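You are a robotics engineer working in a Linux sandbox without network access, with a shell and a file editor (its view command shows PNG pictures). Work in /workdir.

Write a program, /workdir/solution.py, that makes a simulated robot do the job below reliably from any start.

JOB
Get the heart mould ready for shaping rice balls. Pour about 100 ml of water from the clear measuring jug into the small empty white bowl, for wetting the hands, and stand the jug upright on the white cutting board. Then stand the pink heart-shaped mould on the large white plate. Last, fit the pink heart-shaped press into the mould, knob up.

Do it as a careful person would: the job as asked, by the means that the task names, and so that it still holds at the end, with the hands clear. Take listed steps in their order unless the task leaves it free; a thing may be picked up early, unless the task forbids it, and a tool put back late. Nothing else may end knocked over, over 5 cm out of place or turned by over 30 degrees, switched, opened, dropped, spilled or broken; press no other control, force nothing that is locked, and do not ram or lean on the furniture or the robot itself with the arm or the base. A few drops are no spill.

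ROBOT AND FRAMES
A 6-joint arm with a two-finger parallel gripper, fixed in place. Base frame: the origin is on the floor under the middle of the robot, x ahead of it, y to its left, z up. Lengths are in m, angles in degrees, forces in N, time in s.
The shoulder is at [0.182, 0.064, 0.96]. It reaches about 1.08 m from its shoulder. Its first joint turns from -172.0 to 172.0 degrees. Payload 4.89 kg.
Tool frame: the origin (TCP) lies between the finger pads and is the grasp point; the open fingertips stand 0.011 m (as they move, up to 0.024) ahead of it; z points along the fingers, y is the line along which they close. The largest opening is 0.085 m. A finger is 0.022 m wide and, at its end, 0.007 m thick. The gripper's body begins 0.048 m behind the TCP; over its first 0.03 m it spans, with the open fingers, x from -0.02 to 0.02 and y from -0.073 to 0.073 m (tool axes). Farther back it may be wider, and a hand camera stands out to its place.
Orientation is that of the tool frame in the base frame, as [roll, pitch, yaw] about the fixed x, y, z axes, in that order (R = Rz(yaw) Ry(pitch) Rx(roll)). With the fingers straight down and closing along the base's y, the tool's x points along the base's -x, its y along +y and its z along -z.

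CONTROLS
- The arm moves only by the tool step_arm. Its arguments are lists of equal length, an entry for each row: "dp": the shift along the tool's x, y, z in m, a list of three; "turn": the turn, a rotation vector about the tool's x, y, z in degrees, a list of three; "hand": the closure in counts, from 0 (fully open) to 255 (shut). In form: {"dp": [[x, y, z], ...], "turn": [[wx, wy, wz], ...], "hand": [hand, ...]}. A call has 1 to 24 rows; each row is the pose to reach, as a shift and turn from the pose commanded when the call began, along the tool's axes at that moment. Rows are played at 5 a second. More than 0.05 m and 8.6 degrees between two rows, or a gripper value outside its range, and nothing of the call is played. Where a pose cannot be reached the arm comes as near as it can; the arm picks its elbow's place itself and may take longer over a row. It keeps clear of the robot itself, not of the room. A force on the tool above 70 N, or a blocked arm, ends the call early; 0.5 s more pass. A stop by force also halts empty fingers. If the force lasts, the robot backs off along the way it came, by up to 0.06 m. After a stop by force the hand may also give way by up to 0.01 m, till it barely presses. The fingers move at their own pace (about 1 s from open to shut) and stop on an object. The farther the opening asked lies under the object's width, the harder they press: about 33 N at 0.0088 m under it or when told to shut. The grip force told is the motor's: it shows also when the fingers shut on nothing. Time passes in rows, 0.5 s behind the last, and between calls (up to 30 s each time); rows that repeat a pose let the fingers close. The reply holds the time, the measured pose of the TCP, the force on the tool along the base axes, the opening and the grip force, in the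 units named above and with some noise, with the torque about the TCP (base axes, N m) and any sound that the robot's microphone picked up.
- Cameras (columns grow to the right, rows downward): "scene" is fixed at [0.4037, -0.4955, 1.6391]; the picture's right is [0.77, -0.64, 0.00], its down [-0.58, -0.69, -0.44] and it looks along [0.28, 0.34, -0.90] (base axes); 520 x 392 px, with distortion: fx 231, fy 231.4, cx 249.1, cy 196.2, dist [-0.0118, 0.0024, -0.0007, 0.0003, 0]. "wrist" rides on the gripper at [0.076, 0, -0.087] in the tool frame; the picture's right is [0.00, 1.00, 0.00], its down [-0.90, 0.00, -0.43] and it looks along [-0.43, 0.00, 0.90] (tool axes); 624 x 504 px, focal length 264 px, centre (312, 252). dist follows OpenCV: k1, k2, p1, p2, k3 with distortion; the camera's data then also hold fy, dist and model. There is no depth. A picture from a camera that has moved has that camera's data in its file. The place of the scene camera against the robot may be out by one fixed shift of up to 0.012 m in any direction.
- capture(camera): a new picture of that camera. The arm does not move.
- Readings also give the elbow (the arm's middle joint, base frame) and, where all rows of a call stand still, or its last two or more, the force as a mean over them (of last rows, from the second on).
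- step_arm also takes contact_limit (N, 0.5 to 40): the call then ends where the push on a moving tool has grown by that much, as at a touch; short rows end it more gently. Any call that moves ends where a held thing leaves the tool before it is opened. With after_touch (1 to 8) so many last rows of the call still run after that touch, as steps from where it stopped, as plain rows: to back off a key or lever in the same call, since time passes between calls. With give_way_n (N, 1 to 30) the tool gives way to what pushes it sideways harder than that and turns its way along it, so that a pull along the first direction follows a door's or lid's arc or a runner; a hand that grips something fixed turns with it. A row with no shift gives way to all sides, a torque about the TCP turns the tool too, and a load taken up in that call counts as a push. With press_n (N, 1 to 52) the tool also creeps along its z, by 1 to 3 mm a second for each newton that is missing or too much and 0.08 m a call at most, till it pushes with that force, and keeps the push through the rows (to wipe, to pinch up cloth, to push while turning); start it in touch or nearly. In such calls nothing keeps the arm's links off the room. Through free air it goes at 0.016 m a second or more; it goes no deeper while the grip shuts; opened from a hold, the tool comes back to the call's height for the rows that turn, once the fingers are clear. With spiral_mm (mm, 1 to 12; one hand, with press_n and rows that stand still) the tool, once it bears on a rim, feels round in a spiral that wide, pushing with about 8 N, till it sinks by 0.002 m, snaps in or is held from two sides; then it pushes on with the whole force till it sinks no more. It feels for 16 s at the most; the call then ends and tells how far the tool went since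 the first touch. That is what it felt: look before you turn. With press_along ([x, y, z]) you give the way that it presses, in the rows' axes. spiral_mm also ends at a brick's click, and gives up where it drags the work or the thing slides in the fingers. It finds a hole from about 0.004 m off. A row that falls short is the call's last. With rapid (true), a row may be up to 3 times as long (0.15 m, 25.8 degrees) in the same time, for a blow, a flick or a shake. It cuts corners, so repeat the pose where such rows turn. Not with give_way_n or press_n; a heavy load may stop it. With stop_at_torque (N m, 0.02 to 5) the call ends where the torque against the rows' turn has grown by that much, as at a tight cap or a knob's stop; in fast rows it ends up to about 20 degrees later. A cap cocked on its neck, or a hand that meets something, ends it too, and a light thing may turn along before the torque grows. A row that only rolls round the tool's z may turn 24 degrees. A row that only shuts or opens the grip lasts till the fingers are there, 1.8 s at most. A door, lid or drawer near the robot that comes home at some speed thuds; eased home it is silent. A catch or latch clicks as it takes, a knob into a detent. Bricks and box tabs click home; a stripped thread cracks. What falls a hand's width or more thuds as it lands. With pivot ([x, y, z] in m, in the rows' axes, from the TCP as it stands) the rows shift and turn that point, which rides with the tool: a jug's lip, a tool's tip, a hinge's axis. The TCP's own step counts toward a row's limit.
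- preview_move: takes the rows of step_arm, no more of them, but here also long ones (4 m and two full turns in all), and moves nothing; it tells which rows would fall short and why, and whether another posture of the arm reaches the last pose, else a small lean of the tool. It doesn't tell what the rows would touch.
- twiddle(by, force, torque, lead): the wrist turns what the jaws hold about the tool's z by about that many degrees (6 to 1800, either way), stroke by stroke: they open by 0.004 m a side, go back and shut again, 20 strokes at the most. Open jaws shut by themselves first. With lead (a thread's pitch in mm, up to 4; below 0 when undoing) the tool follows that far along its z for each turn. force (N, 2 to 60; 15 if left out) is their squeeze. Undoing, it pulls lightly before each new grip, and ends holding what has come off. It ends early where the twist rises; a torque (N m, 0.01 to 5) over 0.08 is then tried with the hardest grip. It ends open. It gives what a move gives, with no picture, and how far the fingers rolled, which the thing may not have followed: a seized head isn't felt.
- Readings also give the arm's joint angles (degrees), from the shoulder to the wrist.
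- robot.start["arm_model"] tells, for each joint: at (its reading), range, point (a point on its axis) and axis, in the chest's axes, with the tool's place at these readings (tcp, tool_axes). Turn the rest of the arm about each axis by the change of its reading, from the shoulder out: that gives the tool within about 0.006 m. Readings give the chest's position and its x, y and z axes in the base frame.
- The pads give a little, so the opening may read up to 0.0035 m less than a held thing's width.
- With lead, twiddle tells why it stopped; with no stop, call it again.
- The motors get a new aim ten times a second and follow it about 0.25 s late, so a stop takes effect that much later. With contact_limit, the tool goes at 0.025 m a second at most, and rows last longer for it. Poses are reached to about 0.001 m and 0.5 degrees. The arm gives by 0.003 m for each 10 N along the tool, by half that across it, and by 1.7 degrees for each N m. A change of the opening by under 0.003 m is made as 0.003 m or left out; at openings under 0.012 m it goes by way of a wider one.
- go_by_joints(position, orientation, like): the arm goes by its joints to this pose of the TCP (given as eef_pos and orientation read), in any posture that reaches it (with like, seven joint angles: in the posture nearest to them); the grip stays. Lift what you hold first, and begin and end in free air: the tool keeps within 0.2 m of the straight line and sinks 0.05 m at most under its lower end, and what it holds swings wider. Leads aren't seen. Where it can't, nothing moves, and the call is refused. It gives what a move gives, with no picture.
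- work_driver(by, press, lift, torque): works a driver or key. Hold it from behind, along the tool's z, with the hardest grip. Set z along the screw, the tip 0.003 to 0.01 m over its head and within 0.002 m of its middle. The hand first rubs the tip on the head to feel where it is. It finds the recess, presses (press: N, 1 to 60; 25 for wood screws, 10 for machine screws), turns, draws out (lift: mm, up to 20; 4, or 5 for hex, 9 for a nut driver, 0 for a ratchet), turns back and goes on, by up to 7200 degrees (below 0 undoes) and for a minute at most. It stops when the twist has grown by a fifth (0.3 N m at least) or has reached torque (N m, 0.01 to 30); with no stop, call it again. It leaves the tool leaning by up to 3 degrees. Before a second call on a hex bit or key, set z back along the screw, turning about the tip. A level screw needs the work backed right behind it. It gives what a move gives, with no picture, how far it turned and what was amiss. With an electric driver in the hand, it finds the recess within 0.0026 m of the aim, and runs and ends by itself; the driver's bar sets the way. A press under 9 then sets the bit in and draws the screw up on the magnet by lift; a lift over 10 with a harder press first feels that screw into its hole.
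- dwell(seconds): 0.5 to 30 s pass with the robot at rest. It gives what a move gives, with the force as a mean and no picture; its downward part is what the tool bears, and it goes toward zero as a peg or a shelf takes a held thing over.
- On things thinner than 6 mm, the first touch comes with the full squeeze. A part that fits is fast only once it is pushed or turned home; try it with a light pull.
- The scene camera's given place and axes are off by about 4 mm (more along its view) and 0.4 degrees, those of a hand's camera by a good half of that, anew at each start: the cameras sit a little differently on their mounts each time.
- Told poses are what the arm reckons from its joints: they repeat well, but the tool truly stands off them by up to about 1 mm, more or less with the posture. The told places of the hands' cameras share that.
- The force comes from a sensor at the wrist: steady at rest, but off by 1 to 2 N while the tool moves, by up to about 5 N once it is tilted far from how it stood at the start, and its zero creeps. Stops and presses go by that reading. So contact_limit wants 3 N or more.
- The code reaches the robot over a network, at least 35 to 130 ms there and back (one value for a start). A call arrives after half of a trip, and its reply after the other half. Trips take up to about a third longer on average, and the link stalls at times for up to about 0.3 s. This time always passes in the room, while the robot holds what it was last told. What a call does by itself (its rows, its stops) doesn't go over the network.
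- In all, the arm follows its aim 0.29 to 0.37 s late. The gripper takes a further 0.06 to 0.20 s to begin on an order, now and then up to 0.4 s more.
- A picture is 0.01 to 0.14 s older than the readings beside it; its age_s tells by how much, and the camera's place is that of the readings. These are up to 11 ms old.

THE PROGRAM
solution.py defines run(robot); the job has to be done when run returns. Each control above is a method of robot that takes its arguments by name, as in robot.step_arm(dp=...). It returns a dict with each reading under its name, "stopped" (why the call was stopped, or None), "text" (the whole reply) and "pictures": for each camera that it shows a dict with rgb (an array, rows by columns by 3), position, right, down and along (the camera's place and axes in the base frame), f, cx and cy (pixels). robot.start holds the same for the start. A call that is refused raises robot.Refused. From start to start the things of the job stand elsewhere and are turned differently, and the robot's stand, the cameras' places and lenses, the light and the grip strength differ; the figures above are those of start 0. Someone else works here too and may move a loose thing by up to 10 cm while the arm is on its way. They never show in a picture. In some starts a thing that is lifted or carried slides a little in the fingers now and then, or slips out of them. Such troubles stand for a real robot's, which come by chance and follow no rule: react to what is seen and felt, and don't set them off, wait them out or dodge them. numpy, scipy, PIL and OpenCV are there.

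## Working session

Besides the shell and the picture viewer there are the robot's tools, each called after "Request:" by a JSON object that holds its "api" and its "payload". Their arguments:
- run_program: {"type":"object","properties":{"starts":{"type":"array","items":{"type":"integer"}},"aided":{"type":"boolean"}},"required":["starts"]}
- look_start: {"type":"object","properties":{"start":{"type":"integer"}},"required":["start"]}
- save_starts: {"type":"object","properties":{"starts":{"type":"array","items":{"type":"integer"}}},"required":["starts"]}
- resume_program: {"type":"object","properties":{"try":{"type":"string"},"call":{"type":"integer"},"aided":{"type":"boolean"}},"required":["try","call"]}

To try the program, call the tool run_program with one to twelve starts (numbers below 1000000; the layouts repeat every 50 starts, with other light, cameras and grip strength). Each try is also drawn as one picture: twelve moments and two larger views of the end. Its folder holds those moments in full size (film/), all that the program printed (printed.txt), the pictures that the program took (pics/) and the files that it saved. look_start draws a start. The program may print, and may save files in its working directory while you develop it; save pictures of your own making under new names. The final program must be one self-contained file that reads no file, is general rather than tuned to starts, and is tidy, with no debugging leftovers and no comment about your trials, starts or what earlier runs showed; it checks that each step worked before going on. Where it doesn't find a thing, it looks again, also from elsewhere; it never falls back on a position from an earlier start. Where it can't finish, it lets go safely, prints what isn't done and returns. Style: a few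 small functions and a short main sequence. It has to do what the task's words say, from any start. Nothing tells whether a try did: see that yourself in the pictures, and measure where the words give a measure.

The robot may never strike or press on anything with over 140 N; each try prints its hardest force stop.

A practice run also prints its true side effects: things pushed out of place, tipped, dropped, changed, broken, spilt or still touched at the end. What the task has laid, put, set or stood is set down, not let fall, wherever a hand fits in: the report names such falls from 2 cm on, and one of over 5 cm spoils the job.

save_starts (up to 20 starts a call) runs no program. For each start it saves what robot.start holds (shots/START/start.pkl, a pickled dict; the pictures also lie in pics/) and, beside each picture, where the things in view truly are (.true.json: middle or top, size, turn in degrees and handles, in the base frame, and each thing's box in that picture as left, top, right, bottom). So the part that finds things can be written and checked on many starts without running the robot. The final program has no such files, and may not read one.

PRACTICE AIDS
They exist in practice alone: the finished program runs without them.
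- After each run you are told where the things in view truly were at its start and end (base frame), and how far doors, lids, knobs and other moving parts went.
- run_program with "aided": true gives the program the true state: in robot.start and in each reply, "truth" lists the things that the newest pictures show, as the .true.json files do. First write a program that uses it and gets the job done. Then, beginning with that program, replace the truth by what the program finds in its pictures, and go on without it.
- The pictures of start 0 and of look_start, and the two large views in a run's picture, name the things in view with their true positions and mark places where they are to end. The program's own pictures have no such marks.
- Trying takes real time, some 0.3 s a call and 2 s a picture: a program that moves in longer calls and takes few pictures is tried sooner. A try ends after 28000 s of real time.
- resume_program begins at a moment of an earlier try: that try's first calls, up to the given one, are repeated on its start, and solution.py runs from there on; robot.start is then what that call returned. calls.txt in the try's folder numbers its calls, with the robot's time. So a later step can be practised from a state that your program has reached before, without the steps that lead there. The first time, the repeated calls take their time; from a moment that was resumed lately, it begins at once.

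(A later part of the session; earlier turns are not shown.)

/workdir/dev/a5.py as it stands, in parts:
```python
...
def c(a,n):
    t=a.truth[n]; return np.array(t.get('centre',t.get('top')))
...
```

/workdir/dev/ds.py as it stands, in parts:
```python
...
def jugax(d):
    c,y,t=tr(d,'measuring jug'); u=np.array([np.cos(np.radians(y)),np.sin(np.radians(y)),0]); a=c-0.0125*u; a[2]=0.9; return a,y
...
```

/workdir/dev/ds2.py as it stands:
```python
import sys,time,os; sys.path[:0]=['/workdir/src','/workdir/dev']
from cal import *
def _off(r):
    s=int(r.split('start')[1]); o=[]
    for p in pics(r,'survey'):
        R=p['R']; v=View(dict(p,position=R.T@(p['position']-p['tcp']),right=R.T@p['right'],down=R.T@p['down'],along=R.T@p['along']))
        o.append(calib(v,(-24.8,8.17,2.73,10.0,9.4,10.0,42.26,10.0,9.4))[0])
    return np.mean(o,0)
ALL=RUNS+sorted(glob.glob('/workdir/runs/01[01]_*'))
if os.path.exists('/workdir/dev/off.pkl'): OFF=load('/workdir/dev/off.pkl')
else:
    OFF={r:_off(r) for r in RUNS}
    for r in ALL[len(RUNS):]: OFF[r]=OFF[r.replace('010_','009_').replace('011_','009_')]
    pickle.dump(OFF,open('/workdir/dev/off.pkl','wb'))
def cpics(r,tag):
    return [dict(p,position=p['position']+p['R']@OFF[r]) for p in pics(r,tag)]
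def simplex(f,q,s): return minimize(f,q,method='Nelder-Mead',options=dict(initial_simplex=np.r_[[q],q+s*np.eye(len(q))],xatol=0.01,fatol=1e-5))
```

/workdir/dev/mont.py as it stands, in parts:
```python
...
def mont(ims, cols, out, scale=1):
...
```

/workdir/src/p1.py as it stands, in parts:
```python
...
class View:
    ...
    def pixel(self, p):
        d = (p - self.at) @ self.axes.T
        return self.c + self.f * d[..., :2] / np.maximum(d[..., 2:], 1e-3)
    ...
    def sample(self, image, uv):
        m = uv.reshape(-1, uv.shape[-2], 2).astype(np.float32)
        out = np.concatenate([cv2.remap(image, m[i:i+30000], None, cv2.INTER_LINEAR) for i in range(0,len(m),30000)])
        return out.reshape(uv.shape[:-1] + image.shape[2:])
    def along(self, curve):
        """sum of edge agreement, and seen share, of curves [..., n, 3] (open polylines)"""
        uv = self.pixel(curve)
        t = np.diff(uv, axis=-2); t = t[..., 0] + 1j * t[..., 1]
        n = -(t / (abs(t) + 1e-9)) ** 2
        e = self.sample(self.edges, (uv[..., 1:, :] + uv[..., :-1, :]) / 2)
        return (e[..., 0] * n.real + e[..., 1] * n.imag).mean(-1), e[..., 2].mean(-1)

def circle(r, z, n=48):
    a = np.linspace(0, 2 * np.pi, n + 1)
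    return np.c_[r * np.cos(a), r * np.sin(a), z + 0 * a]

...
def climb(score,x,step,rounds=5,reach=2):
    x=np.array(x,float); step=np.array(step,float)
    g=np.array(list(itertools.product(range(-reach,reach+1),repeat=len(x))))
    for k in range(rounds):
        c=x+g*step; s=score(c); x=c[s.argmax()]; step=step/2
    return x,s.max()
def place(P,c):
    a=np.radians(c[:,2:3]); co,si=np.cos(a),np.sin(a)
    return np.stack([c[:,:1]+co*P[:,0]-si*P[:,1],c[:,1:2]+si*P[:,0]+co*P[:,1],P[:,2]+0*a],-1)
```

View /workdir/view/a.png

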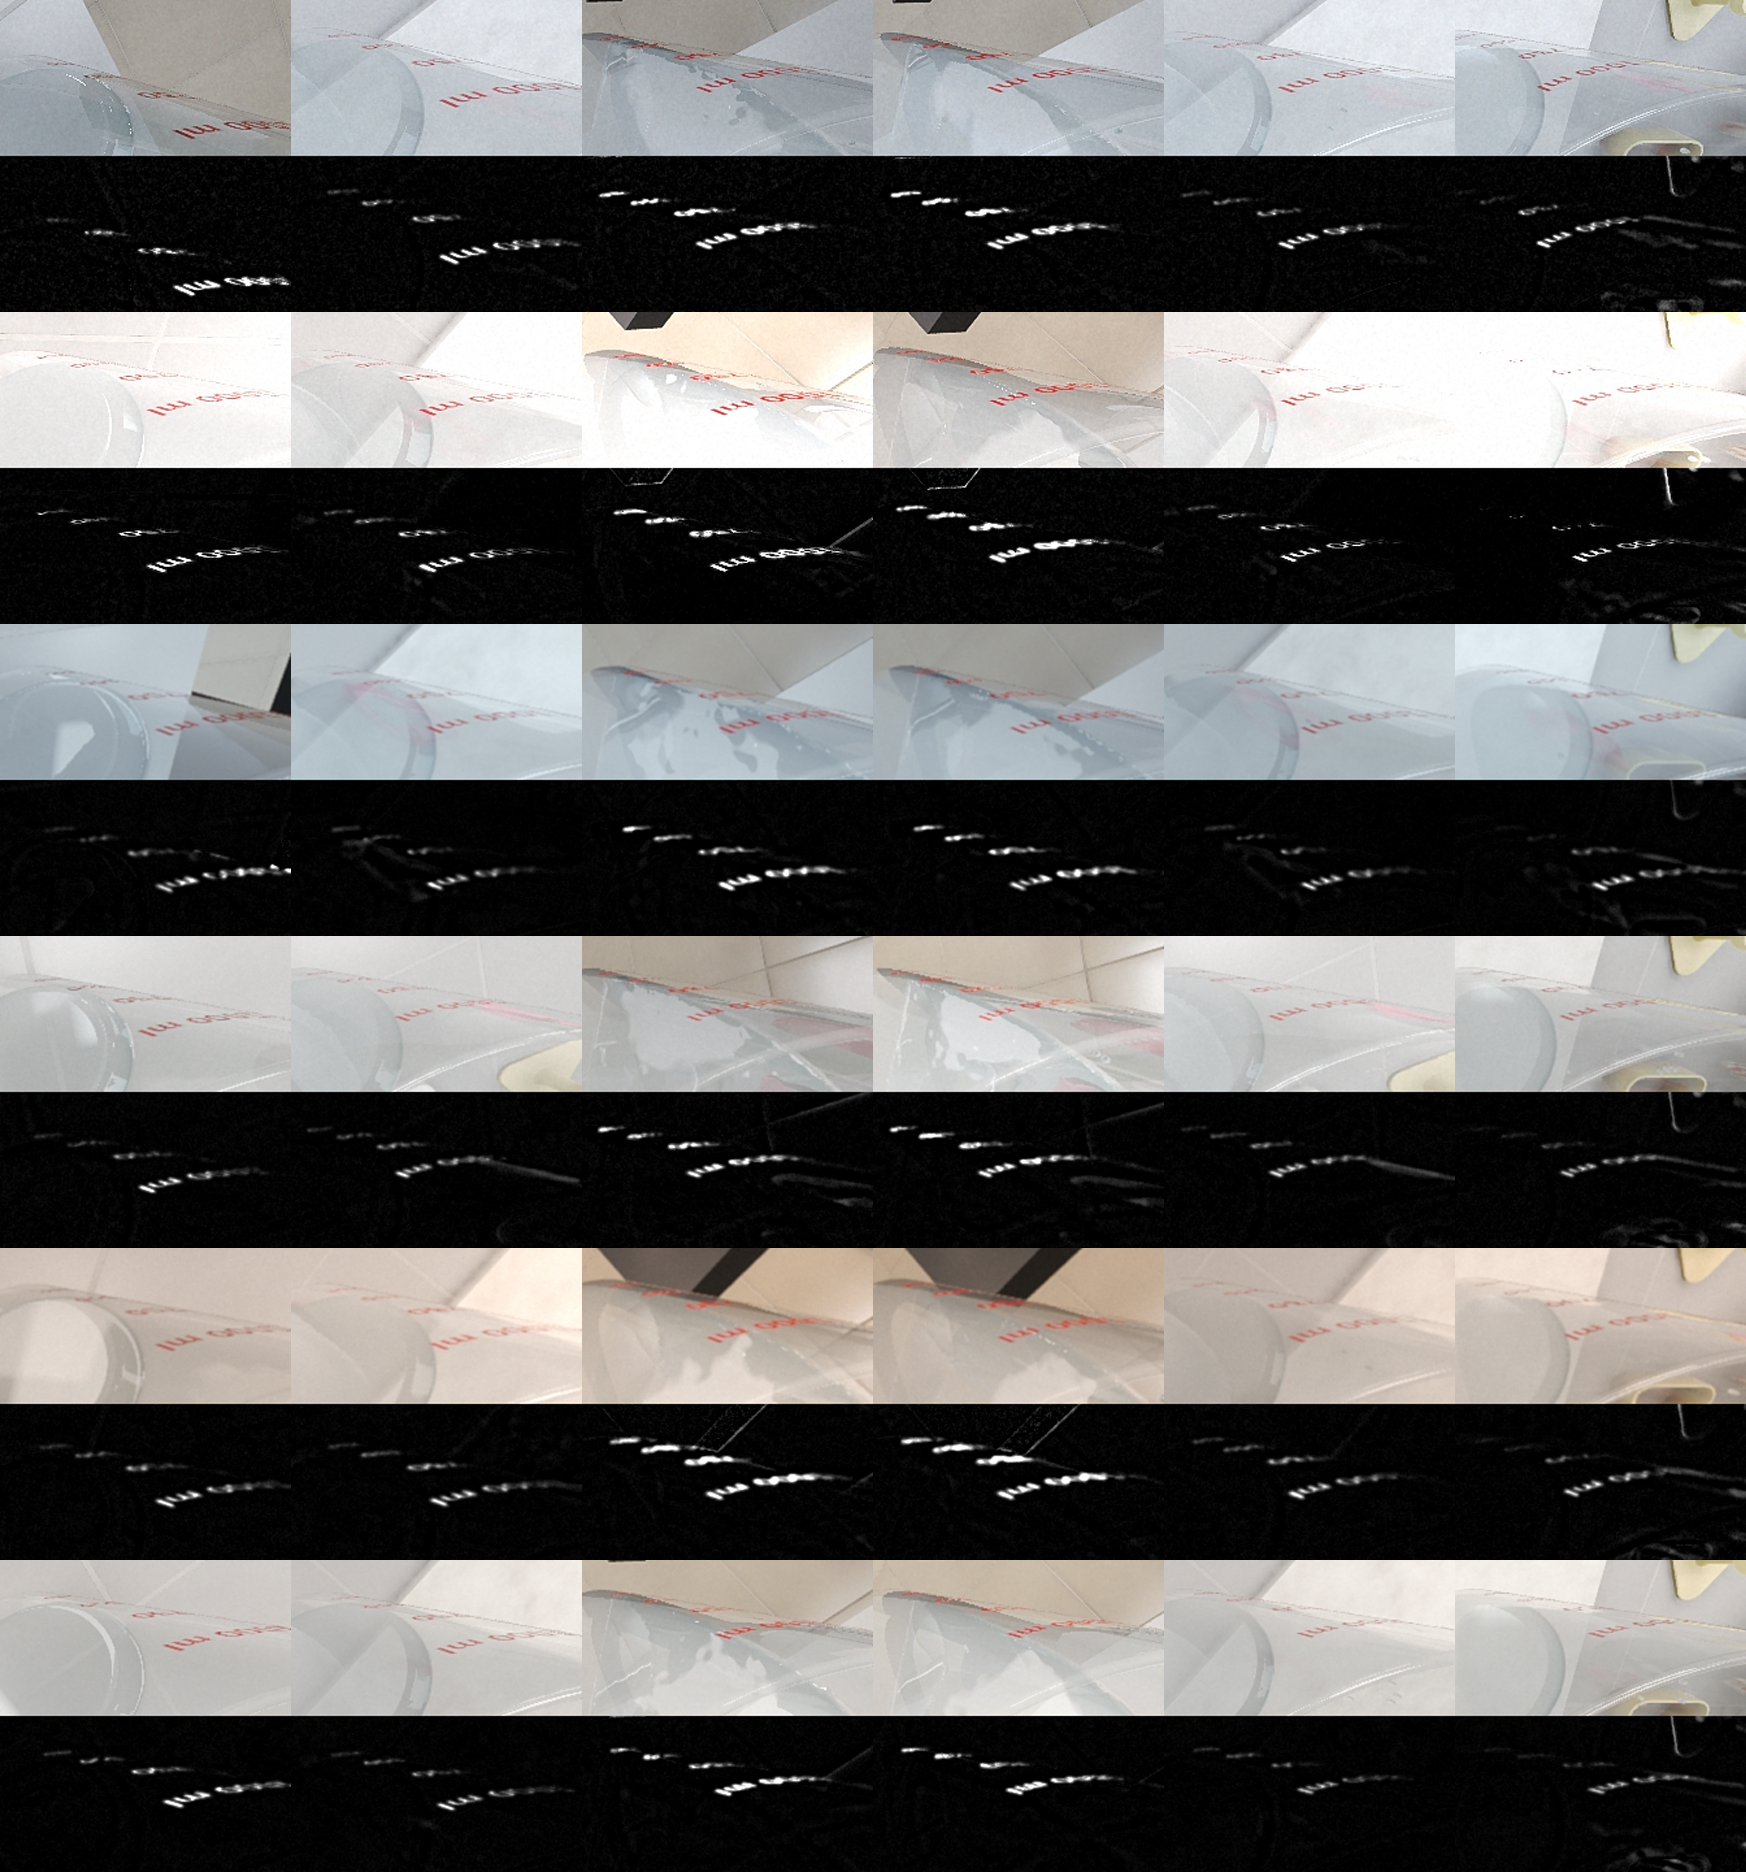

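```bash
cd /workdir; python3 - <<'E' && echo ok
import sys; sys.path[:0]=['src','dev']
from ds2 import *
ims=[]
L=cpics('/workdir/runs/011_start4','jug1')[2:]+cpics('/workdir/runs/011_start8','jug1')[2:]+cpics('/workdir/runs/011_start4','jugshut')
for p in L:
    v=View(p); a,y=jugax(p); z0=0.9
    if p['gap']>0.08:
        rim=circle(0.0578,1.0445,72); rim=np.r_[rim[48:],rim[1:25]]; a=climb(lambda c:v.along(place(rim,np.c_[c,y+0*c[:,0]]))[0],a[:2],[0.002,0.002])[0]
    ph,z=np.meshgrid(np.radians(np.arange(-140,-40,0.2)),np.arange(0.15,0,-0.0002)); r=0.0495+0.062*z
    g=np.stack([r*np.cos(ph),r*np.sin(ph),z],-1)@rz(y).T+[a[0],a[1],z0]
    im=v.sample(v.rgb,v.pixel(g))[...,::-1]; im=np.clip((im-np.median(im))*2.5+170,0,255).astype(np.uint8).copy()
    for i in range(0,500,50):
        for j in range(0,750,50): cv2.circle(im,(i,j),1,(255,0,0),-1)
    ims.append(im)
mont(ims,3,'view/c.png',1)
E
```

```text
ok
```

View /workdir/view/c.png

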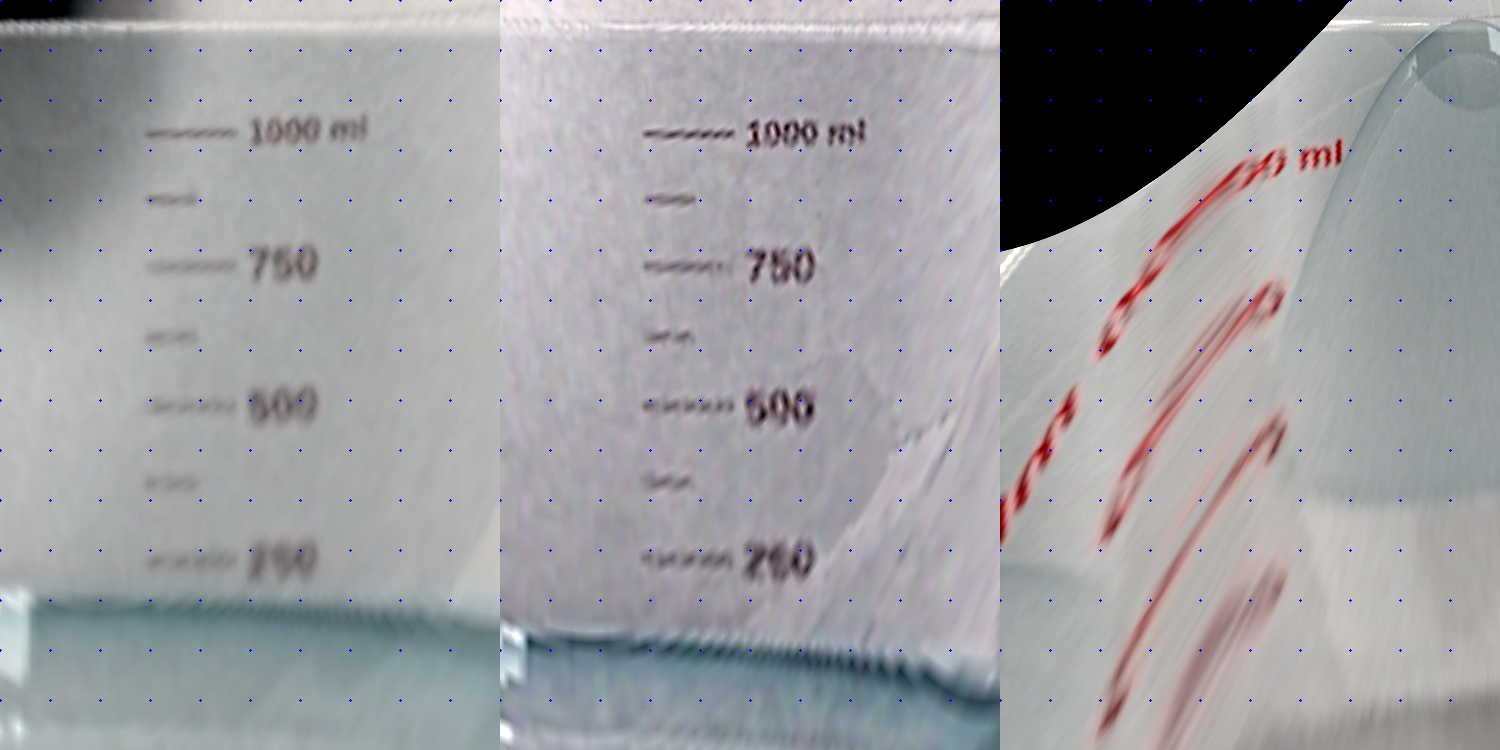

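```bash
cd /workdir && ls && ls runs dev src && cat src/p1.py && cat dev/ds.py dev/ds2.py dev/cal.py
```

```text
dev
pics
runs
shots
solution.py
src
start0
view
dev:
a1.py
a2.py
a3.py
a4.py
a5.py
base.py
cal.py
ds.py
ds2.py
e1.py
e2.py
e3.py
geo.py
hist.py
hs.py
kin.py
mont.py
off.pkl
ring.py
sh.py

runs:
002_start1
004_start0
005_start0
006_start0
007_start1
008_start2
008_start3
008_start5
008_start7
009_start10
009_start11
009_start13
009_start14
009_start18
009_start24
009_start4
009_start55
009_start57
009_start6
009_start8
009_start9
010_start11
010_start14
010_start55
010_start9
011_start10
011_start11
011_start14
011_start18
011_start4
011_start55
011_start57
011_start6
011_start8
011_start9
012_start4
013_start4
014_start4
015_start4

src:
p1.py
import cv2
import numpy as np
from scipy.optimize import minimize
from scipy.spatial.transform import Rotation

TOP = 0.900
X, Y, Z = np.eye(3)

def turn(v):
    return Rotation.from_rotvec(np.asarray(v, float), degrees=True).as_matrix()
def rz(a):
    return turn(a * Z)
def blur(a, s):
    return cv2.GaussianBlur(a, (0, 0), s)

class View:
    def __init__(self, pic):
        self.rgb = pic['rgb'].astype(np.float32)
        self.at = np.array(pic['position'])
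        self.axes = np.array([pic['right'], pic['down'], pic['along']])
        self.f, self.c = pic['f'], np.array([pic['cx'], pic['cy']]) - 0.5
        self.grey = self.rgb.mean(2)
        hand = blur(self.rgb.max(2), 1) < 0.5 * np.median(self.grey[:250])
        hand[:265] = False
        self.free = 1 - cv2.dilate(hand.astype(np.float32), np.ones((9, 9)))
        self.free[400:] = 0
        gy, gx = np.gradient(blur(self.rgb, 1.0), axis=(0, 1))
        xx, yy, xy = ((a * b).sum(2) for a, b in ((gx, gx), (gy, gy), (gx, gy)))
        self.tensor = blur(np.dstack([xx - yy, 2 * xy, xx + yy]), 1.0)
        e = self.tensor[..., 2]
        self.edges = np.dstack([self.tensor[..., :2] / (e + 3 * np.median(e[:280]))[..., None] * self.free[..., None], self.free]).astype(np.float32)
    def pixel(self, p):
        d = (p - self.at) @ self.axes.T
        return self.c + self.f * d[..., :2] / np.maximum(d[..., 2:], 1e-3)
    def point(self, uv, z):
        uv = (np.asarray(uv) - self.c) / self.f
        ray = uv @ self.axes[:2] + self.axes[2]
        return self.at + ray * (z - self.at[2]) / ray[..., 2:]
    def sample(self, image, uv):
        m = uv.reshape(-1, uv.shape[-2], 2).astype(np.float32)
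        out = np.concatenate([cv2.remap(image, m[i:i+30000], None, cv2.INTER_LINEAR) for i in range(0,len(m),30000)])
        return out.reshape(uv.shape[:-1] + image.shape[2:])
    def along(self, curve):
        """sum of edge agreement, and seen share, of curves [..., n, 3] (open polylines)"""
        uv = self.pixel(curve)
        t = np.diff(uv, axis=-2); t = t[..., 0] + 1j * t[..., 1]
        n = -(t / (abs(t) + 1e-9)) ** 2
        e = self.sample(self.edges, (uv[..., 1:, :] + uv[..., :-1, :]) / 2)
        return (e[..., 0] * n.real + e[..., 1] * n.imag).mean(-1), e[..., 2].mean(-1)

def circle(r, z, n=48):
    a = np.linspace(0, 2 * np.pi, n + 1)
    return np.c_[r * np.cos(a), r * np.sin(a), z + 0 * a]

import itertools
def climb(score,x,step,rounds=5,reach=2):
    x=np.array(x,float); step=np.array(step,float)
    g=np.array(list(itertools.product(range(-reach,reach+1),repeat=len(x))))
    for k in range(rounds):
        c=x+g*step; s=score(c); x=c[s.argmax()]; step=step/2
    return x,s.max()
def place(P,c):
    a=np.radians(c[:,2:3]); co,si=np.cos(a),np.sin(a)
    return np.stack([c[:,:1]+co*P[:,0]-si*P[:,1],c[:,1:2]+si*P[:,0]+co*P[:,1],P[:,2]+0*a],-1)
import glob,pickle,re,numpy as np
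np.set_printoptions(precision=4,suppress=True,linewidth=200)
def load(f): return pickle.load(open(f,'rb'))
RUNS=sorted(glob.glob('/workdir/runs/008_*')+glob.glob('/workdir/runs/009_*'),key=lambda r:int(r.split('start')[1]))
def pics(run,tag): return [load(f) for f in sorted(glob.glob(f'{run}/d_*_{tag}.pkl'))]
def tr(d,n):
    t=d['all'][n]; return np.array(t.get('centre',t.get('top'))),t.get('yaw'),t
def jugax(d):
    c,y,t=tr(d,'measuring jug'); u=np.array([np.cos(np.radians(y)),np.sin(np.radians(y)),0]); a=c-0.0125*u; a[2]=0.9; return a,y
def name(r): return r.split('/')[-1]
import sys,time,os; sys.path[:0]=['/workdir/src','/workdir/dev']
from cal import *
def _off(r):
    s=int(r.split('start')[1]); o=[]
    for p in pics(r,'survey'):
        R=p['R']; v=View(dict(p,position=R.T@(p['position']-p['tcp']),right=R.T@p['right'],down=R.T@p['down'],along=R.T@p['along']))
        o.append(calib(v,(-24.8,8.17,2.73,10.0,9.4,10.0,42.26,10.0,9.4))[0])
    return np.mean(o,0)
ALL=RUNS+sorted(glob.glob('/workdir/runs/01[01]_*'))
if os.path.exists('/workdir/dev/off.pkl'): OFF=load('/workdir/dev/off.pkl')
else:
    OFF={r:_off(r) for r in RUNS}
    for r in ALL[len(RUNS):]: OFF[r]=OFF[r.replace('010_','009_').replace('011_','009_')]
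    pickle.dump(OFF,open('/workdir/dev/off.pkl','wb'))
def cpics(r,tag):
    return [dict(p,position=p['position']+p['R']@OFF[r]) for p in pics(r,tag)]
def simplex(f,q,s): return minimize(f,q,method='Nelder-Mead',options=dict(initial_simplex=np.r_[[q],q+s*np.eye(len(q))],xatol=0.01,fatol=1e-5))
import sys,time; sys.path[:0]=['src','dev']
from p1 import *; from ds import *; from mont import mont
def pad(z0=-28.2,t=7.,e=1.85,wb=10.4,ws=11,z1s=8.5,g=42.6,z1=8.5,w=11):
    P=[];N=[]
    for a,b,n in [((w,g+e,z1),(w,g+t,z1),Z),((ws,g,z1s),(-wb,g,z1s),Z),((-wb,g,z1),(-wb,g,z0),-X),((w,g+e,z1),(w,g+e,z0),Y),((w,g+t,-5),(w,g+t,z0),-Y),((w,g+e,z0),(w,g+t,z0),Z)]:
        for s in(1,-1):
            P.append(np.linspace(a,b,12)[1:-1]*[1,s,1]*1e-3); N.append(np.tile(n*[1,s,1],(10,1)))
    T=np.concatenate([np.tile(p[1]-p[0],(10,1)) for p in P])
    return np.concatenate(P),T,np.concatenate(N)
def rise(v,img,P,T,N,d):
    uv=v.pixel(P); t=v.pixel(P+T*0.01)-uv; n=t[...,::-1]*[1,-1]; n/=np.linalg.norm(n,axis=-1,keepdims=True)
    n*=np.sign(((v.pixel(P+N*1e-4)-uv)*n).sum(-1,keepdims=True))
    return v.sample(img,uv+d*n)-v.sample(img,uv-d*n)
def toolview(p,s):
    d=load(f'/workdir/shots/{s%50}/start.pkl') if 0 else s
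    R=Rotation.from_euler('xyz',d['orientation'],degrees=True).as_matrix(); w=d['pictures']['wrist']
    return View(dict(p,position=R.T@(w['position']-np.array(d['eef_pos'])),right=R.T@w['right'],down=R.T@w['down'],along=R.T@w['along']))
def calib(v,q):
    P,T,N=pad(*q); L=np.log(v.grey+10); x=np.zeros(3)
    for sg,d,st,ro,re in[(1.5,1.5,0.001,1,10),(0.8,0.8,0.0005,4,2)]:
        im=blur(L,sg)
        x,s=climb(lambda c:np.tanh(2*rise(v,im,P-c[:,None],T,N,d)).mean(-1),x,[st]*3,ro,re)
    return x,s,im
if __name__=='__main__':
  S=[load(f'shots/{s}/start.pkl') for s in range(30)]; V=[toolview(d['pictures']['wrist'],d) for d in S]
  q=np.array([-28.2,7,1.85,10.4,11,8.5])
  for it in range(4):
    C=[calib(v,q) for v in V]
    def f(q):
        P,T,N=pad(*q); return -np.mean([np.tanh(2*rise(v,im,P-x,T,N,0.8)).mean() for v,(x,s,im) in zip(V,C)])
    o=minimize(f,q,method='Nelder-Mead',options=dict(initial_simplex=np.r_[[q],q+0.3*np.eye(6)],xatol=0.01,fatol=1e-5)); q=o.x; print(q,o.fun)
  A=np.array([np.r_[x*1e3,s] for x,s,im in C]); print(A.round(2)); print(A.mean(0),A.std(0))
  ims=[]
  for k in(4,13):
    v=V[k]; im=cv2.resize(v.rgb[270:420,100:530,::-1].astype(np.uint8),None,fx=4,fy=4,interpolation=cv2.INTER_CUBIC)
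    for uv in (v.pixel(pad(*q)[0]-C[k][0])+0.5-[100,270])*4: cv2.circle(im,tuple(uv.astype(int)),2,(0,0,255),-1)
    ims.append(im)
  mont(ims,1,'view/a.png')
```

```bash
cd /workdir && cat dev/hs.py dev/ring.py dev/a3.py dev/mont.py
```

```text
import sys; sys.path[:0]=['src','dev']
from ds2 import *
def heart(a,b,r,c,rho):
    phi=np.arccos((rho-r)/np.hypot(a,b+c))-np.arctan2(b+c,a)
    ang=np.r_[np.linspace(-np.pi/2,-phi,4)[1:-1],np.full(14,-phi),np.linspace(-phi,np.pi-np.arccos(a/r),27)[1:-1]]
    s=np.r_[0,0,np.linspace(0,1,14),np.ones(25)][:,None]
    N=np.c_[np.cos(ang),np.sin(ang),0*ang]; P=(1-s)*([0,-c,0]+rho*N)+s*([a,b,0]+r*N)
    return np.r_[P,P*[-1,1,1]],np.r_[N,N*[-1,1,1]]
def pinkness(v):
    f=v.rgb/np.median(v.rgb[:250].reshape(-1,3),0); return ((f[...,0]+f[...,2])/2-f[...,1]).astype(np.float32)
def sil(v,img,shape,z0,z1,R,t,d=0.8):
    P,N=shape; P=P@R.swapaxes(-1,-2)+t[...,None,:]; N=N@R.swapaxes(-1,-2); up=R[...,None,:,2]
    P=P+up*np.where(((v.at-P)*N).sum(-1,keepdims=True)>0,z0,z1)
    return rise(v,img,P,np.cross(up,N)*0.01,-N,d),v.pixel(P)
def pose(c):
    return Rotation.from_euler('z',c[:,2],degrees=True).as_matrix(),np.c_[c[:,:2],0*c[:,0]]
if __name__=='__main__':
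 for n,tags,q in(('heart rice mould',('pair','final'),[17.8,14.5,23,33.5,4,36,36]),('heart rice press',('press1','press2','press3'),[17.5,14.5,19,31,1,0,4])):
  D=[]
  for r in RUNS:
    for t in tags:
      for p in cpics(r,t)[-1:]:
        c,y,T=tr(p,n)
        if T['tilt']>0 or (t=='final' and np.abs(tr(p,'heart rice press')[0][2]-0.934)>0.002) or r.endswith('55'): continue
        v=View(p); D.append([v,blur(pinkness(v),0.7),np.r_[c[:2],y],np.r_[c[:2],y],T['foot_top_z'][0],p])
  q=np.array(q,float)
  def sc(d,q,c):
    R,t=pose(c); e,uv=sil(d[0],d[1],heart(*q[:5]*1e-3),q[5]*1e-3,q[6]*1e-3,R,t+d[4]*Z); return (np.tanh(e*8)*d[0].sample(d[0].free,uv)).mean(-1)
  for it in range(5):
    for d in D: d[2]=climb(lambda c:sc(d,q,c),d[2],[0.0006,0.0006,0.8],4)[0]
    k=[0,1,2,3,4] if 'mould' in n else [0,1,2,3,4,5,6]
    def f(x):
        w=q.copy(); w[k]=x; return -np.mean([sc(d,w,d[2][None])[0] for d in D])
    o=simplex(f,q[k],0.4); q[k]=o.x
    E=np.array([np.r_[(rz(-d[3][2])@np.r_[d[2][:2]-d[3][:2],0])[:2]*1e3,d[2][2]-d[3][2]] for d in D]); print(n,len(D),q.round(2),round(o.fun,4),E.mean(0),E.std(0))
  ims=[]
  for d in D[:9]:
    R,t=pose(d[2][None]); e,uv=sil(d[0],d[1],heart(*q[:5]*1e-3),q[5]*1e-3,q[6]*1e-3,R,t+d[4]*Z); o=(uv[0].mean(0)-90).astype(int).clip(0)
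    im=cv2.resize(d[5]['rgb'][o[1]:o[1]+180,o[0]:o[0]+180,::-1],None,fx=3.3,fy=3.3,interpolation=cv2.INTER_CUBIC)
    for w in (uv[0]+0.5-o)*3.3: cv2.circle(im,tuple(w.astype(int)),1,(255,0,0),-1)
    ims.append(im)
  mont(ims[:3],3,'view/%s.png'%n[-5:])
import sys; sys.path[:0]=['src','dev']
from ds2 import *
A=np.linspace(0,2*np.pi,73)[:-1]; U=np.c_[np.cos(A),np.sin(A),0*A]; TT=np.cross(Z,U)*0.01
def teal(v):
    L=np.log(v.rgb+10); return (L[...,1]+L[...,2])/2-L[...,0]
def line(v):
    r=np.log(v.rgb[...,0]+10); return blur(r,2.5)-blur(r,0.7)
def rim(v,c):
    im=blur(np.log(v.grey+10),1)
    return climb(lambda c:np.tanh(8*rise(v,im,np.c_[c,0.9595+0*c[:,0]][:,None]+0.0592*U,TT,-U,1)).mean(-1),c[:2],[0.002]*2,6)[0]
if __name__=='__main__':
  ims=[]
  for r in('runs/011_start4','runs/011_start8'):
    r='/workdir/'+r
    for t in(0,61,63,65,67,69,71,73):
        P=cpics(r,'bowl%d'%t); V=[View(p) for p in P]; c=tr(P[0],'small rice bowl')[0]; C=[rim(v,c) for v in V]; I=[line(v) for v in V]
        def sc(q,k=range(3)): return np.mean([np.tanh(V[i].sample(I[i],V[i].pixel(np.r_[C[i],0]+q[:,1,None,None]*Z+q[:,0,None,None]*U))*15).mean(-1) for i in k],0)
        x,s=climb(sc,[0.035,0.925],[0.0005,0.001],4,34)
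        print(name(r),t,(x-[0,0.9])*1e3,round(s,2),[round(sc(x[None],[i])[0],2) for i in range(3)])
        if t in(0,63,65,69,73) and r.endswith('4'):
          for v,c,im in zip(V,C,I):
            uv=v.pixel(np.r_[c,x[1]]+x[0]*U); o=(v.pixel(np.r_[c,0.95])-100).astype(int).clip(0)
            im=cv2.resize(v.rgb[o[1]:o[1]+200,o[0]:o[0]+200,::-1].astype(np.uint8),None,fx=1.8,fy=1.8)
            for w in (uv[::3]+0.5-o)*1.8: cv2.circle(im,tuple(w.astype(int)),1,(0,0,255),-1)
            ims.append(im)
  mont([ims[j*3+i] for i in range(3) for j in range(5)],5,'view/a.png')
import pickle
LOG=open('log.txt','w',buffering=1); HIST=[]
def print(*a): LOG.write(' '.join(map(str,a))+'\n')
import numpy as np, cv2
from scipy.spatial.transform import Rotation as Rot
CAM_P = np.array([0.076, 0, -0.087]); Z=np.array([0,0,1.])
def rotv(v): return Rot.from_rotvec(np.asarray(v,float), degrees=True).as_matrix()
def Rz(a): return rotv([0,0,a])
def down(y): return Rz(y)@np.diag([-1.,1.,-1.])
def wrap(a): return (a+180)%360-180
def az(p): return np.degrees(np.arctan2(p[1],p[0]-0.06))
def j1(p): return az(p)-np.degrees(np.arcsin(0.1333/np.hypot(p[0]-0.06,p[1])))
def fit_yaw(y,p): return j1(p)+np.clip(wrap(y-j1(p)),-173,173)
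JOB=('measuring jug','small rice bowl','heart rice mould','heart rice press','board','white board','serving plate')
class Arm:
    def __init__(s, robot):
        s.robot=robot; s.hand=0; s.n=0; s.truth={}; s.yaw=0; s.note(robot.start)
    def note(s,r):
        if 'eef_pos' in r:
            s.r=r; s.p=np.array(r['eef_pos']); s.R=Rot.from_euler('xyz', r['orientation'], degrees=True).as_matrix()
            for l in r['text'].split('\n'):
                if 'reach' in l or 'sound' in l or 'hear' in l: print('  !',r['t'],l)
            if r['stopped']: print('  stopped',r['t'],r['stopped'][:70])
        for t in r.get('truth',[]) or []:
            o=s.truth.get(t['name']); k='centre' if 'centre' in t else 'top'
            if o and k in o and t['name'] in JOB and t['name'] not in s.free and np.linalg.norm(np.subtract(o[k],t[k]))>0.006: print('  MOVED',s.r['t'],t['name'],o[k],t[k],o.get('yaw'),t.get('yaw'),'tcp',s.p)
            s.truth[t['name']]=t
        if 'eef_pos' in r: HIST.append(dict(t=r['t'],p=s.p,R=s.R,gap=r['finger_gap'],gf=r['grasp_force'],F=r['wrist_force'],stopped=r['stopped'],truth={t['name']:t for t in r['truth'] if t['name'] in JOB})); pickle.dump(HIST,open('hist.pkl','wb'))
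    free=()
    def rows(s, poses, **kw):
        dp=[(s.R.T@(p-s.p)).tolist() for p,R in poses]
        tn=[Rot.from_matrix(s.R.T@R).as_rotvec(degrees=True).tolist() for p,R in poses]
        r=s.robot.step_arm(dp=dp,turn=tn,hand=[int(s.hand)]*len(poses),**kw); s.note(r); return r
    def follow(s,f,n,**kw):
        parts=int(np.ceil(n/20)); m=int(np.ceil(n/parts))+2
        v=np.minimum(np.minimum(np.arange(1,m+1),np.arange(m,0,-1)),2.0); t=np.cumsum(v)/v.sum()
        for i in range(parts):
            r=s.rows([f((i+x)/parts) for x in t],**kw)
            if r['stopped']: break
        return r
    def move(s,p,yaw=None,lean=0,step=0.048,ang=8.2,**kw):
        p=np.asarray(p,float); p0=s.p; y0=s.yaw; yaw=y0 if yaw is None else yaw
        w0=Rot.from_matrix(down(y0).T@s.R).as_rotvec(degrees=True); w1=np.array([0,lean,0])
        n=max(1,np.linalg.norm(p-p0)/step,np.hypot(yaw-y0,np.linalg.norm(w1-w0))/ang)
        s.yaw=yaw
        return s.follow(lambda t:(p0+(p-p0)*t,down(y0+(yaw-y0)*t)@rotv(w0+(w1-w0)*t)),n,**kw)
    def grip(s,h,n=7):
        s.hand=h; return s.rows([(s.p,s.R)]*n)
    def shot(s,tag,cam='wrist'):
        r=s.robot.capture(camera=cam); s.note(r)
        d=dict(r['pictures'][cam]); d['truth']=r.get('truth'); d['tcp']=s.p; d['R']=s.R; d['all']=dict(s.truth); d['gap']=s.r['finger_gap']
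        pickle.dump(d,open(f'd_{s.n:02d}_{tag}.pkl','wb')); s.n+=1
        return d
    def above(s,xy,z,yaw,tag,**kw):
        s.move(np.r_[xy[:2],z]-down(yaw)@CAM_P,yaw,**kw); return s.shot(tag)
def c(a,n):
    t=a.truth[n]; return np.array(t.get('centre',t.get('top')))
def jug(a):
    j=a.truth['measuring jug']; u=Rz(j['yaw'])[:,0]; ax=np.array(j['centre'])-0.0125*u; ax[2]=0.9
    return ax,u,j['yaw']
def inhand(a,n):
    t=a.truth[n]; print('  inhand',a.r['t'],n,(a.R.T@(c(a,n)-a.p)).round(4),'yaw',round(wrap(t['yaw']-a.yaw),1),'tilt',t['tilt'],'gap',a.r['finger_gap'],a.r['grasp_force'])

def approach(a,name,plan,hover,hand,tag):
    for k in range(5):
        g,yaw=plan(); c0=c(a,name); a.hand=hand
        a.move(g+hover*Z,yaw); a.shot(tag+'2')
        if np.linalg.norm(c(a,name)-c0)>0.005: continue
        r=a.move(g,contact_limit=4); a.shot(tag+'3')
        if not r['stopped'] and np.linalg.norm(c(a,name)-c0)<0.005: return g
        a.move(g+hover*Z)
def run(robot):
    a=Arm(robot); rng=np.random.default_rng(int(abs(a.p[0])*1e4)); nz=lambda s:np.r_[rng.normal(0,s,2),0]
    J,B,M,P='measuring jug','small rice bowl','heart rice mould','heart rice press'
    for y in [0.33,0.03,-0.27]:
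        a.move([0.47,y,1.32],0,-8); a.shot('survey')
    ax,u,y=jug(a); a.above(ax+nz(0.01)+[-0.015,0,0],1.27,0,'jug1')
    def plan():
        ax,u,y=jug(a); g=ax+0.077*u+0.104*Z; return g,fit_yaw(y+90,g)
    g=approach(a,J,plan,0.075,15,'jug'); a.free=(J,)
    a.grip(255,6); a.move(g+0.09*Z,step=0.012); inhand(a,J)
    slow=dict(step=0.03,ang=6)
    def bowl_look(tag):
        b=c(a,B); yaw=az(b)-50
        a.above(b+down(yaw)@[-0.005,0.015,0]+nz(0.004),1.19,yaw,tag,**slow); inhand(a,J)
    bowl_look('bowl0')
    for tmax in [65,68]:
        b=c(a,B); b[2]=0.961; yaw=az(b)-50; d=down(yaw)[:,1]
        def pose(th):
            R=down(yaw)@rotv([th,0,0]); h=np.interp(th,[0,30,50,70],[0.175,0.125,0.055,0.035])
            return b-0.015*d+h*Z-R@[0,0.147,-0.041],R
        a.move(pose(0)[0],yaw,**slow)
        if tmax==65: a.shot('over')
        a.follow(lambda t:pose(50*t),10); a.follow(lambda t:pose(50+(tmax-50)*t),(tmax-50)/0.9)
        a.note(robot.dwell(seconds=3)); a.shot('tilt')
        a.follow(lambda t:pose(tmax*(1-t)),16)
        bowl_look('bowl%d'%tmax)
    t=c(a,'board'); yaw=0
    a.move([t[0]-0.02,t[1]-0.05,1.16],yaw,**slow); a.shot('board')
    t=c(a,'board'); g=t-down(yaw)@[0,0.077,0]+0.104*Z
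    a.move(g+0.022*Z,step=0.015); inhand(a,J)
    r=a.move(g-0.01*Z,contact_limit=4,step=0.003); print('  jug down',(a.p-g).round(4),r['wrist_force'])
    a.grip(15,4); a.move(a.p+0.07*Z,step=0.02); a.shot('jugset'); print('  jug',a.truth[J]['centre'],a.truth[J]['tilt'])
    jg=c(a,J); a.hand=0; a.free=()
    m=c(a,M); a.above(m+nz(0.01),1.20,0,'mould1')
    def plan():
        m=c(a,M); my=a.truth[M]['yaw']
        def room(yaw):
            pts=[m+down(yaw)@[0,s*0.06,0] for s in(-1,1)]
            return min(0.05,min(np.linalg.norm((p-c(a,n))[:2])-r for p in pts for n,r in[(B,0.06),(P,0.04)]))-abs(wrap(yaw))*1e-4
        yaw,s=max([(wrap(my+s*47+k),s) for s in(-1,1) for k in(0,180)],key=lambda o:room(o[0]))
        n=np.array([s*0.731,-0.682,0]); t=np.array([s*0.682,0.731,0])
        return np.r_[m[:2],0.924]+Rz(my)@(-0.009*n-0.002*t),fit_yaw(yaw,m)
    g=approach(a,M,plan,0.04,0,'mould'); a.free=(M,)
    a.grip(255,5); inhand(a,M)
    a.move(g+0.075*Z,step=0.015); a.shot('mouldheld'); inhand(a,M)
    pl=c(a,'serving plate'); pl[2]=0.906; yaw=az(pl)
    way=np.array([jg[0]-0.21,jg[1]-0.15,a.p[2]])
    a.move([min(a.p[0],way[0]),a.p[1],a.p[2]],yaw,**slow); a.move(way,**slow)
    a.move(np.r_[pl[:2]-0.02*Rz(yaw)[:2,0],1.05],**slow); a.shot('plate'); inhand(a,M)
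    pl=c(a,'serving plate'); g=np.r_[pl[:2],0.930]
    a.move(g+0.012*Z,**slow); r=a.move(g-0.01*Z,contact_limit=4,step=0.003); print('  mould down',(a.p-g).round(4),r['wrist_force'])
    a.grip(0,3); a.move(a.p+0.07*Z,step=0.02); a.shot('mouldset'); print('  mould',a.truth[M]); a.free=()
    a.move(np.r_[way[:2],1.10],0)
    p=c(a,P); a.above(p+nz(0.01),1.20,0,'press1')
    m=c(a,M); Y=az(m)-60
    def plan():
        p=c(a,P); return np.r_[p[:2],0.961],fit_yaw(Y-a.truth[M]['yaw']+a.truth[P]['yaw'],p)
    g=approach(a,P,plan,0.03,60,'press'); a.free=(P,)
    a.grip(255,5)
    a.move(g+0.085*Z,step=0.015); a.shot('pressheld'); inhand(a,P)
    a.move([min(a.p[0],way[0]),a.p[1],a.p[2]],0,**slow); a.move(np.r_[way[:2],a.p[2]],**slow)
    a.above(m+down(Y)@[-0.008,0,0],1.015+0.087,Y,'pair',**slow); inhand(a,P)
    tm,tp=a.truth[M],a.truth[P]; dy=wrap(tm['yaw']-tp['yaw'])
    g=c(a,M)-Rz(tm['yaw'])@[0,0.0003,0]+Rz(dy)@(a.p-c(a,P)); g[2]=a.p[2]-(tp['foot_top_z'][0]-tm['foot_top_z'][0])
    a.move(g+0.044*Z,a.yaw+dy,**slow); a.shot('entry')
    r=a.move(g-0.006*Z,contact_limit=4,step=0.003); print('  press down',(a.p-g).round(4),r['wrist_force'])
    a.grip(110,3); a.move(a.p+0.05*Z,step=0.02); a.hand=0
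    a.above(m,1.12,Y,'final'); print('  end',a.truth[M],a.truth[P])
import sys, cv2, numpy as np
def mont(ims, cols, out, scale=1):
    ims=[cv2.resize(i,None,fx=scale,fy=scale,interpolation=cv2.INTER_CUBIC) if scale!=1 else i for i in ims]
    h=max(i.shape[0] for i in ims); w=max(i.shape[1] for i in ims)
    rows=(len(ims)+cols-1)//cols
    M=np.zeros((rows*h,cols*w,3),np.uint8)
    for k,i in enumerate(ims):
        if i.ndim==2: i=cv2.cvtColor(i,cv2.COLOR_GRAY2BGR)
        M[k//cols*h:k//cols*h+i.shape[0],k%cols*w:k%cols*w+i.shape[1]]=i
    cv2.imwrite(out,M)
if __name__=='__main__':
    out=sys.argv[1]; cols=int(sys.argv[2]); sc=float(sys.argv[3])
    mont([cv2.imread(f) for f in sys.argv[4:]],cols,out,sc)
```

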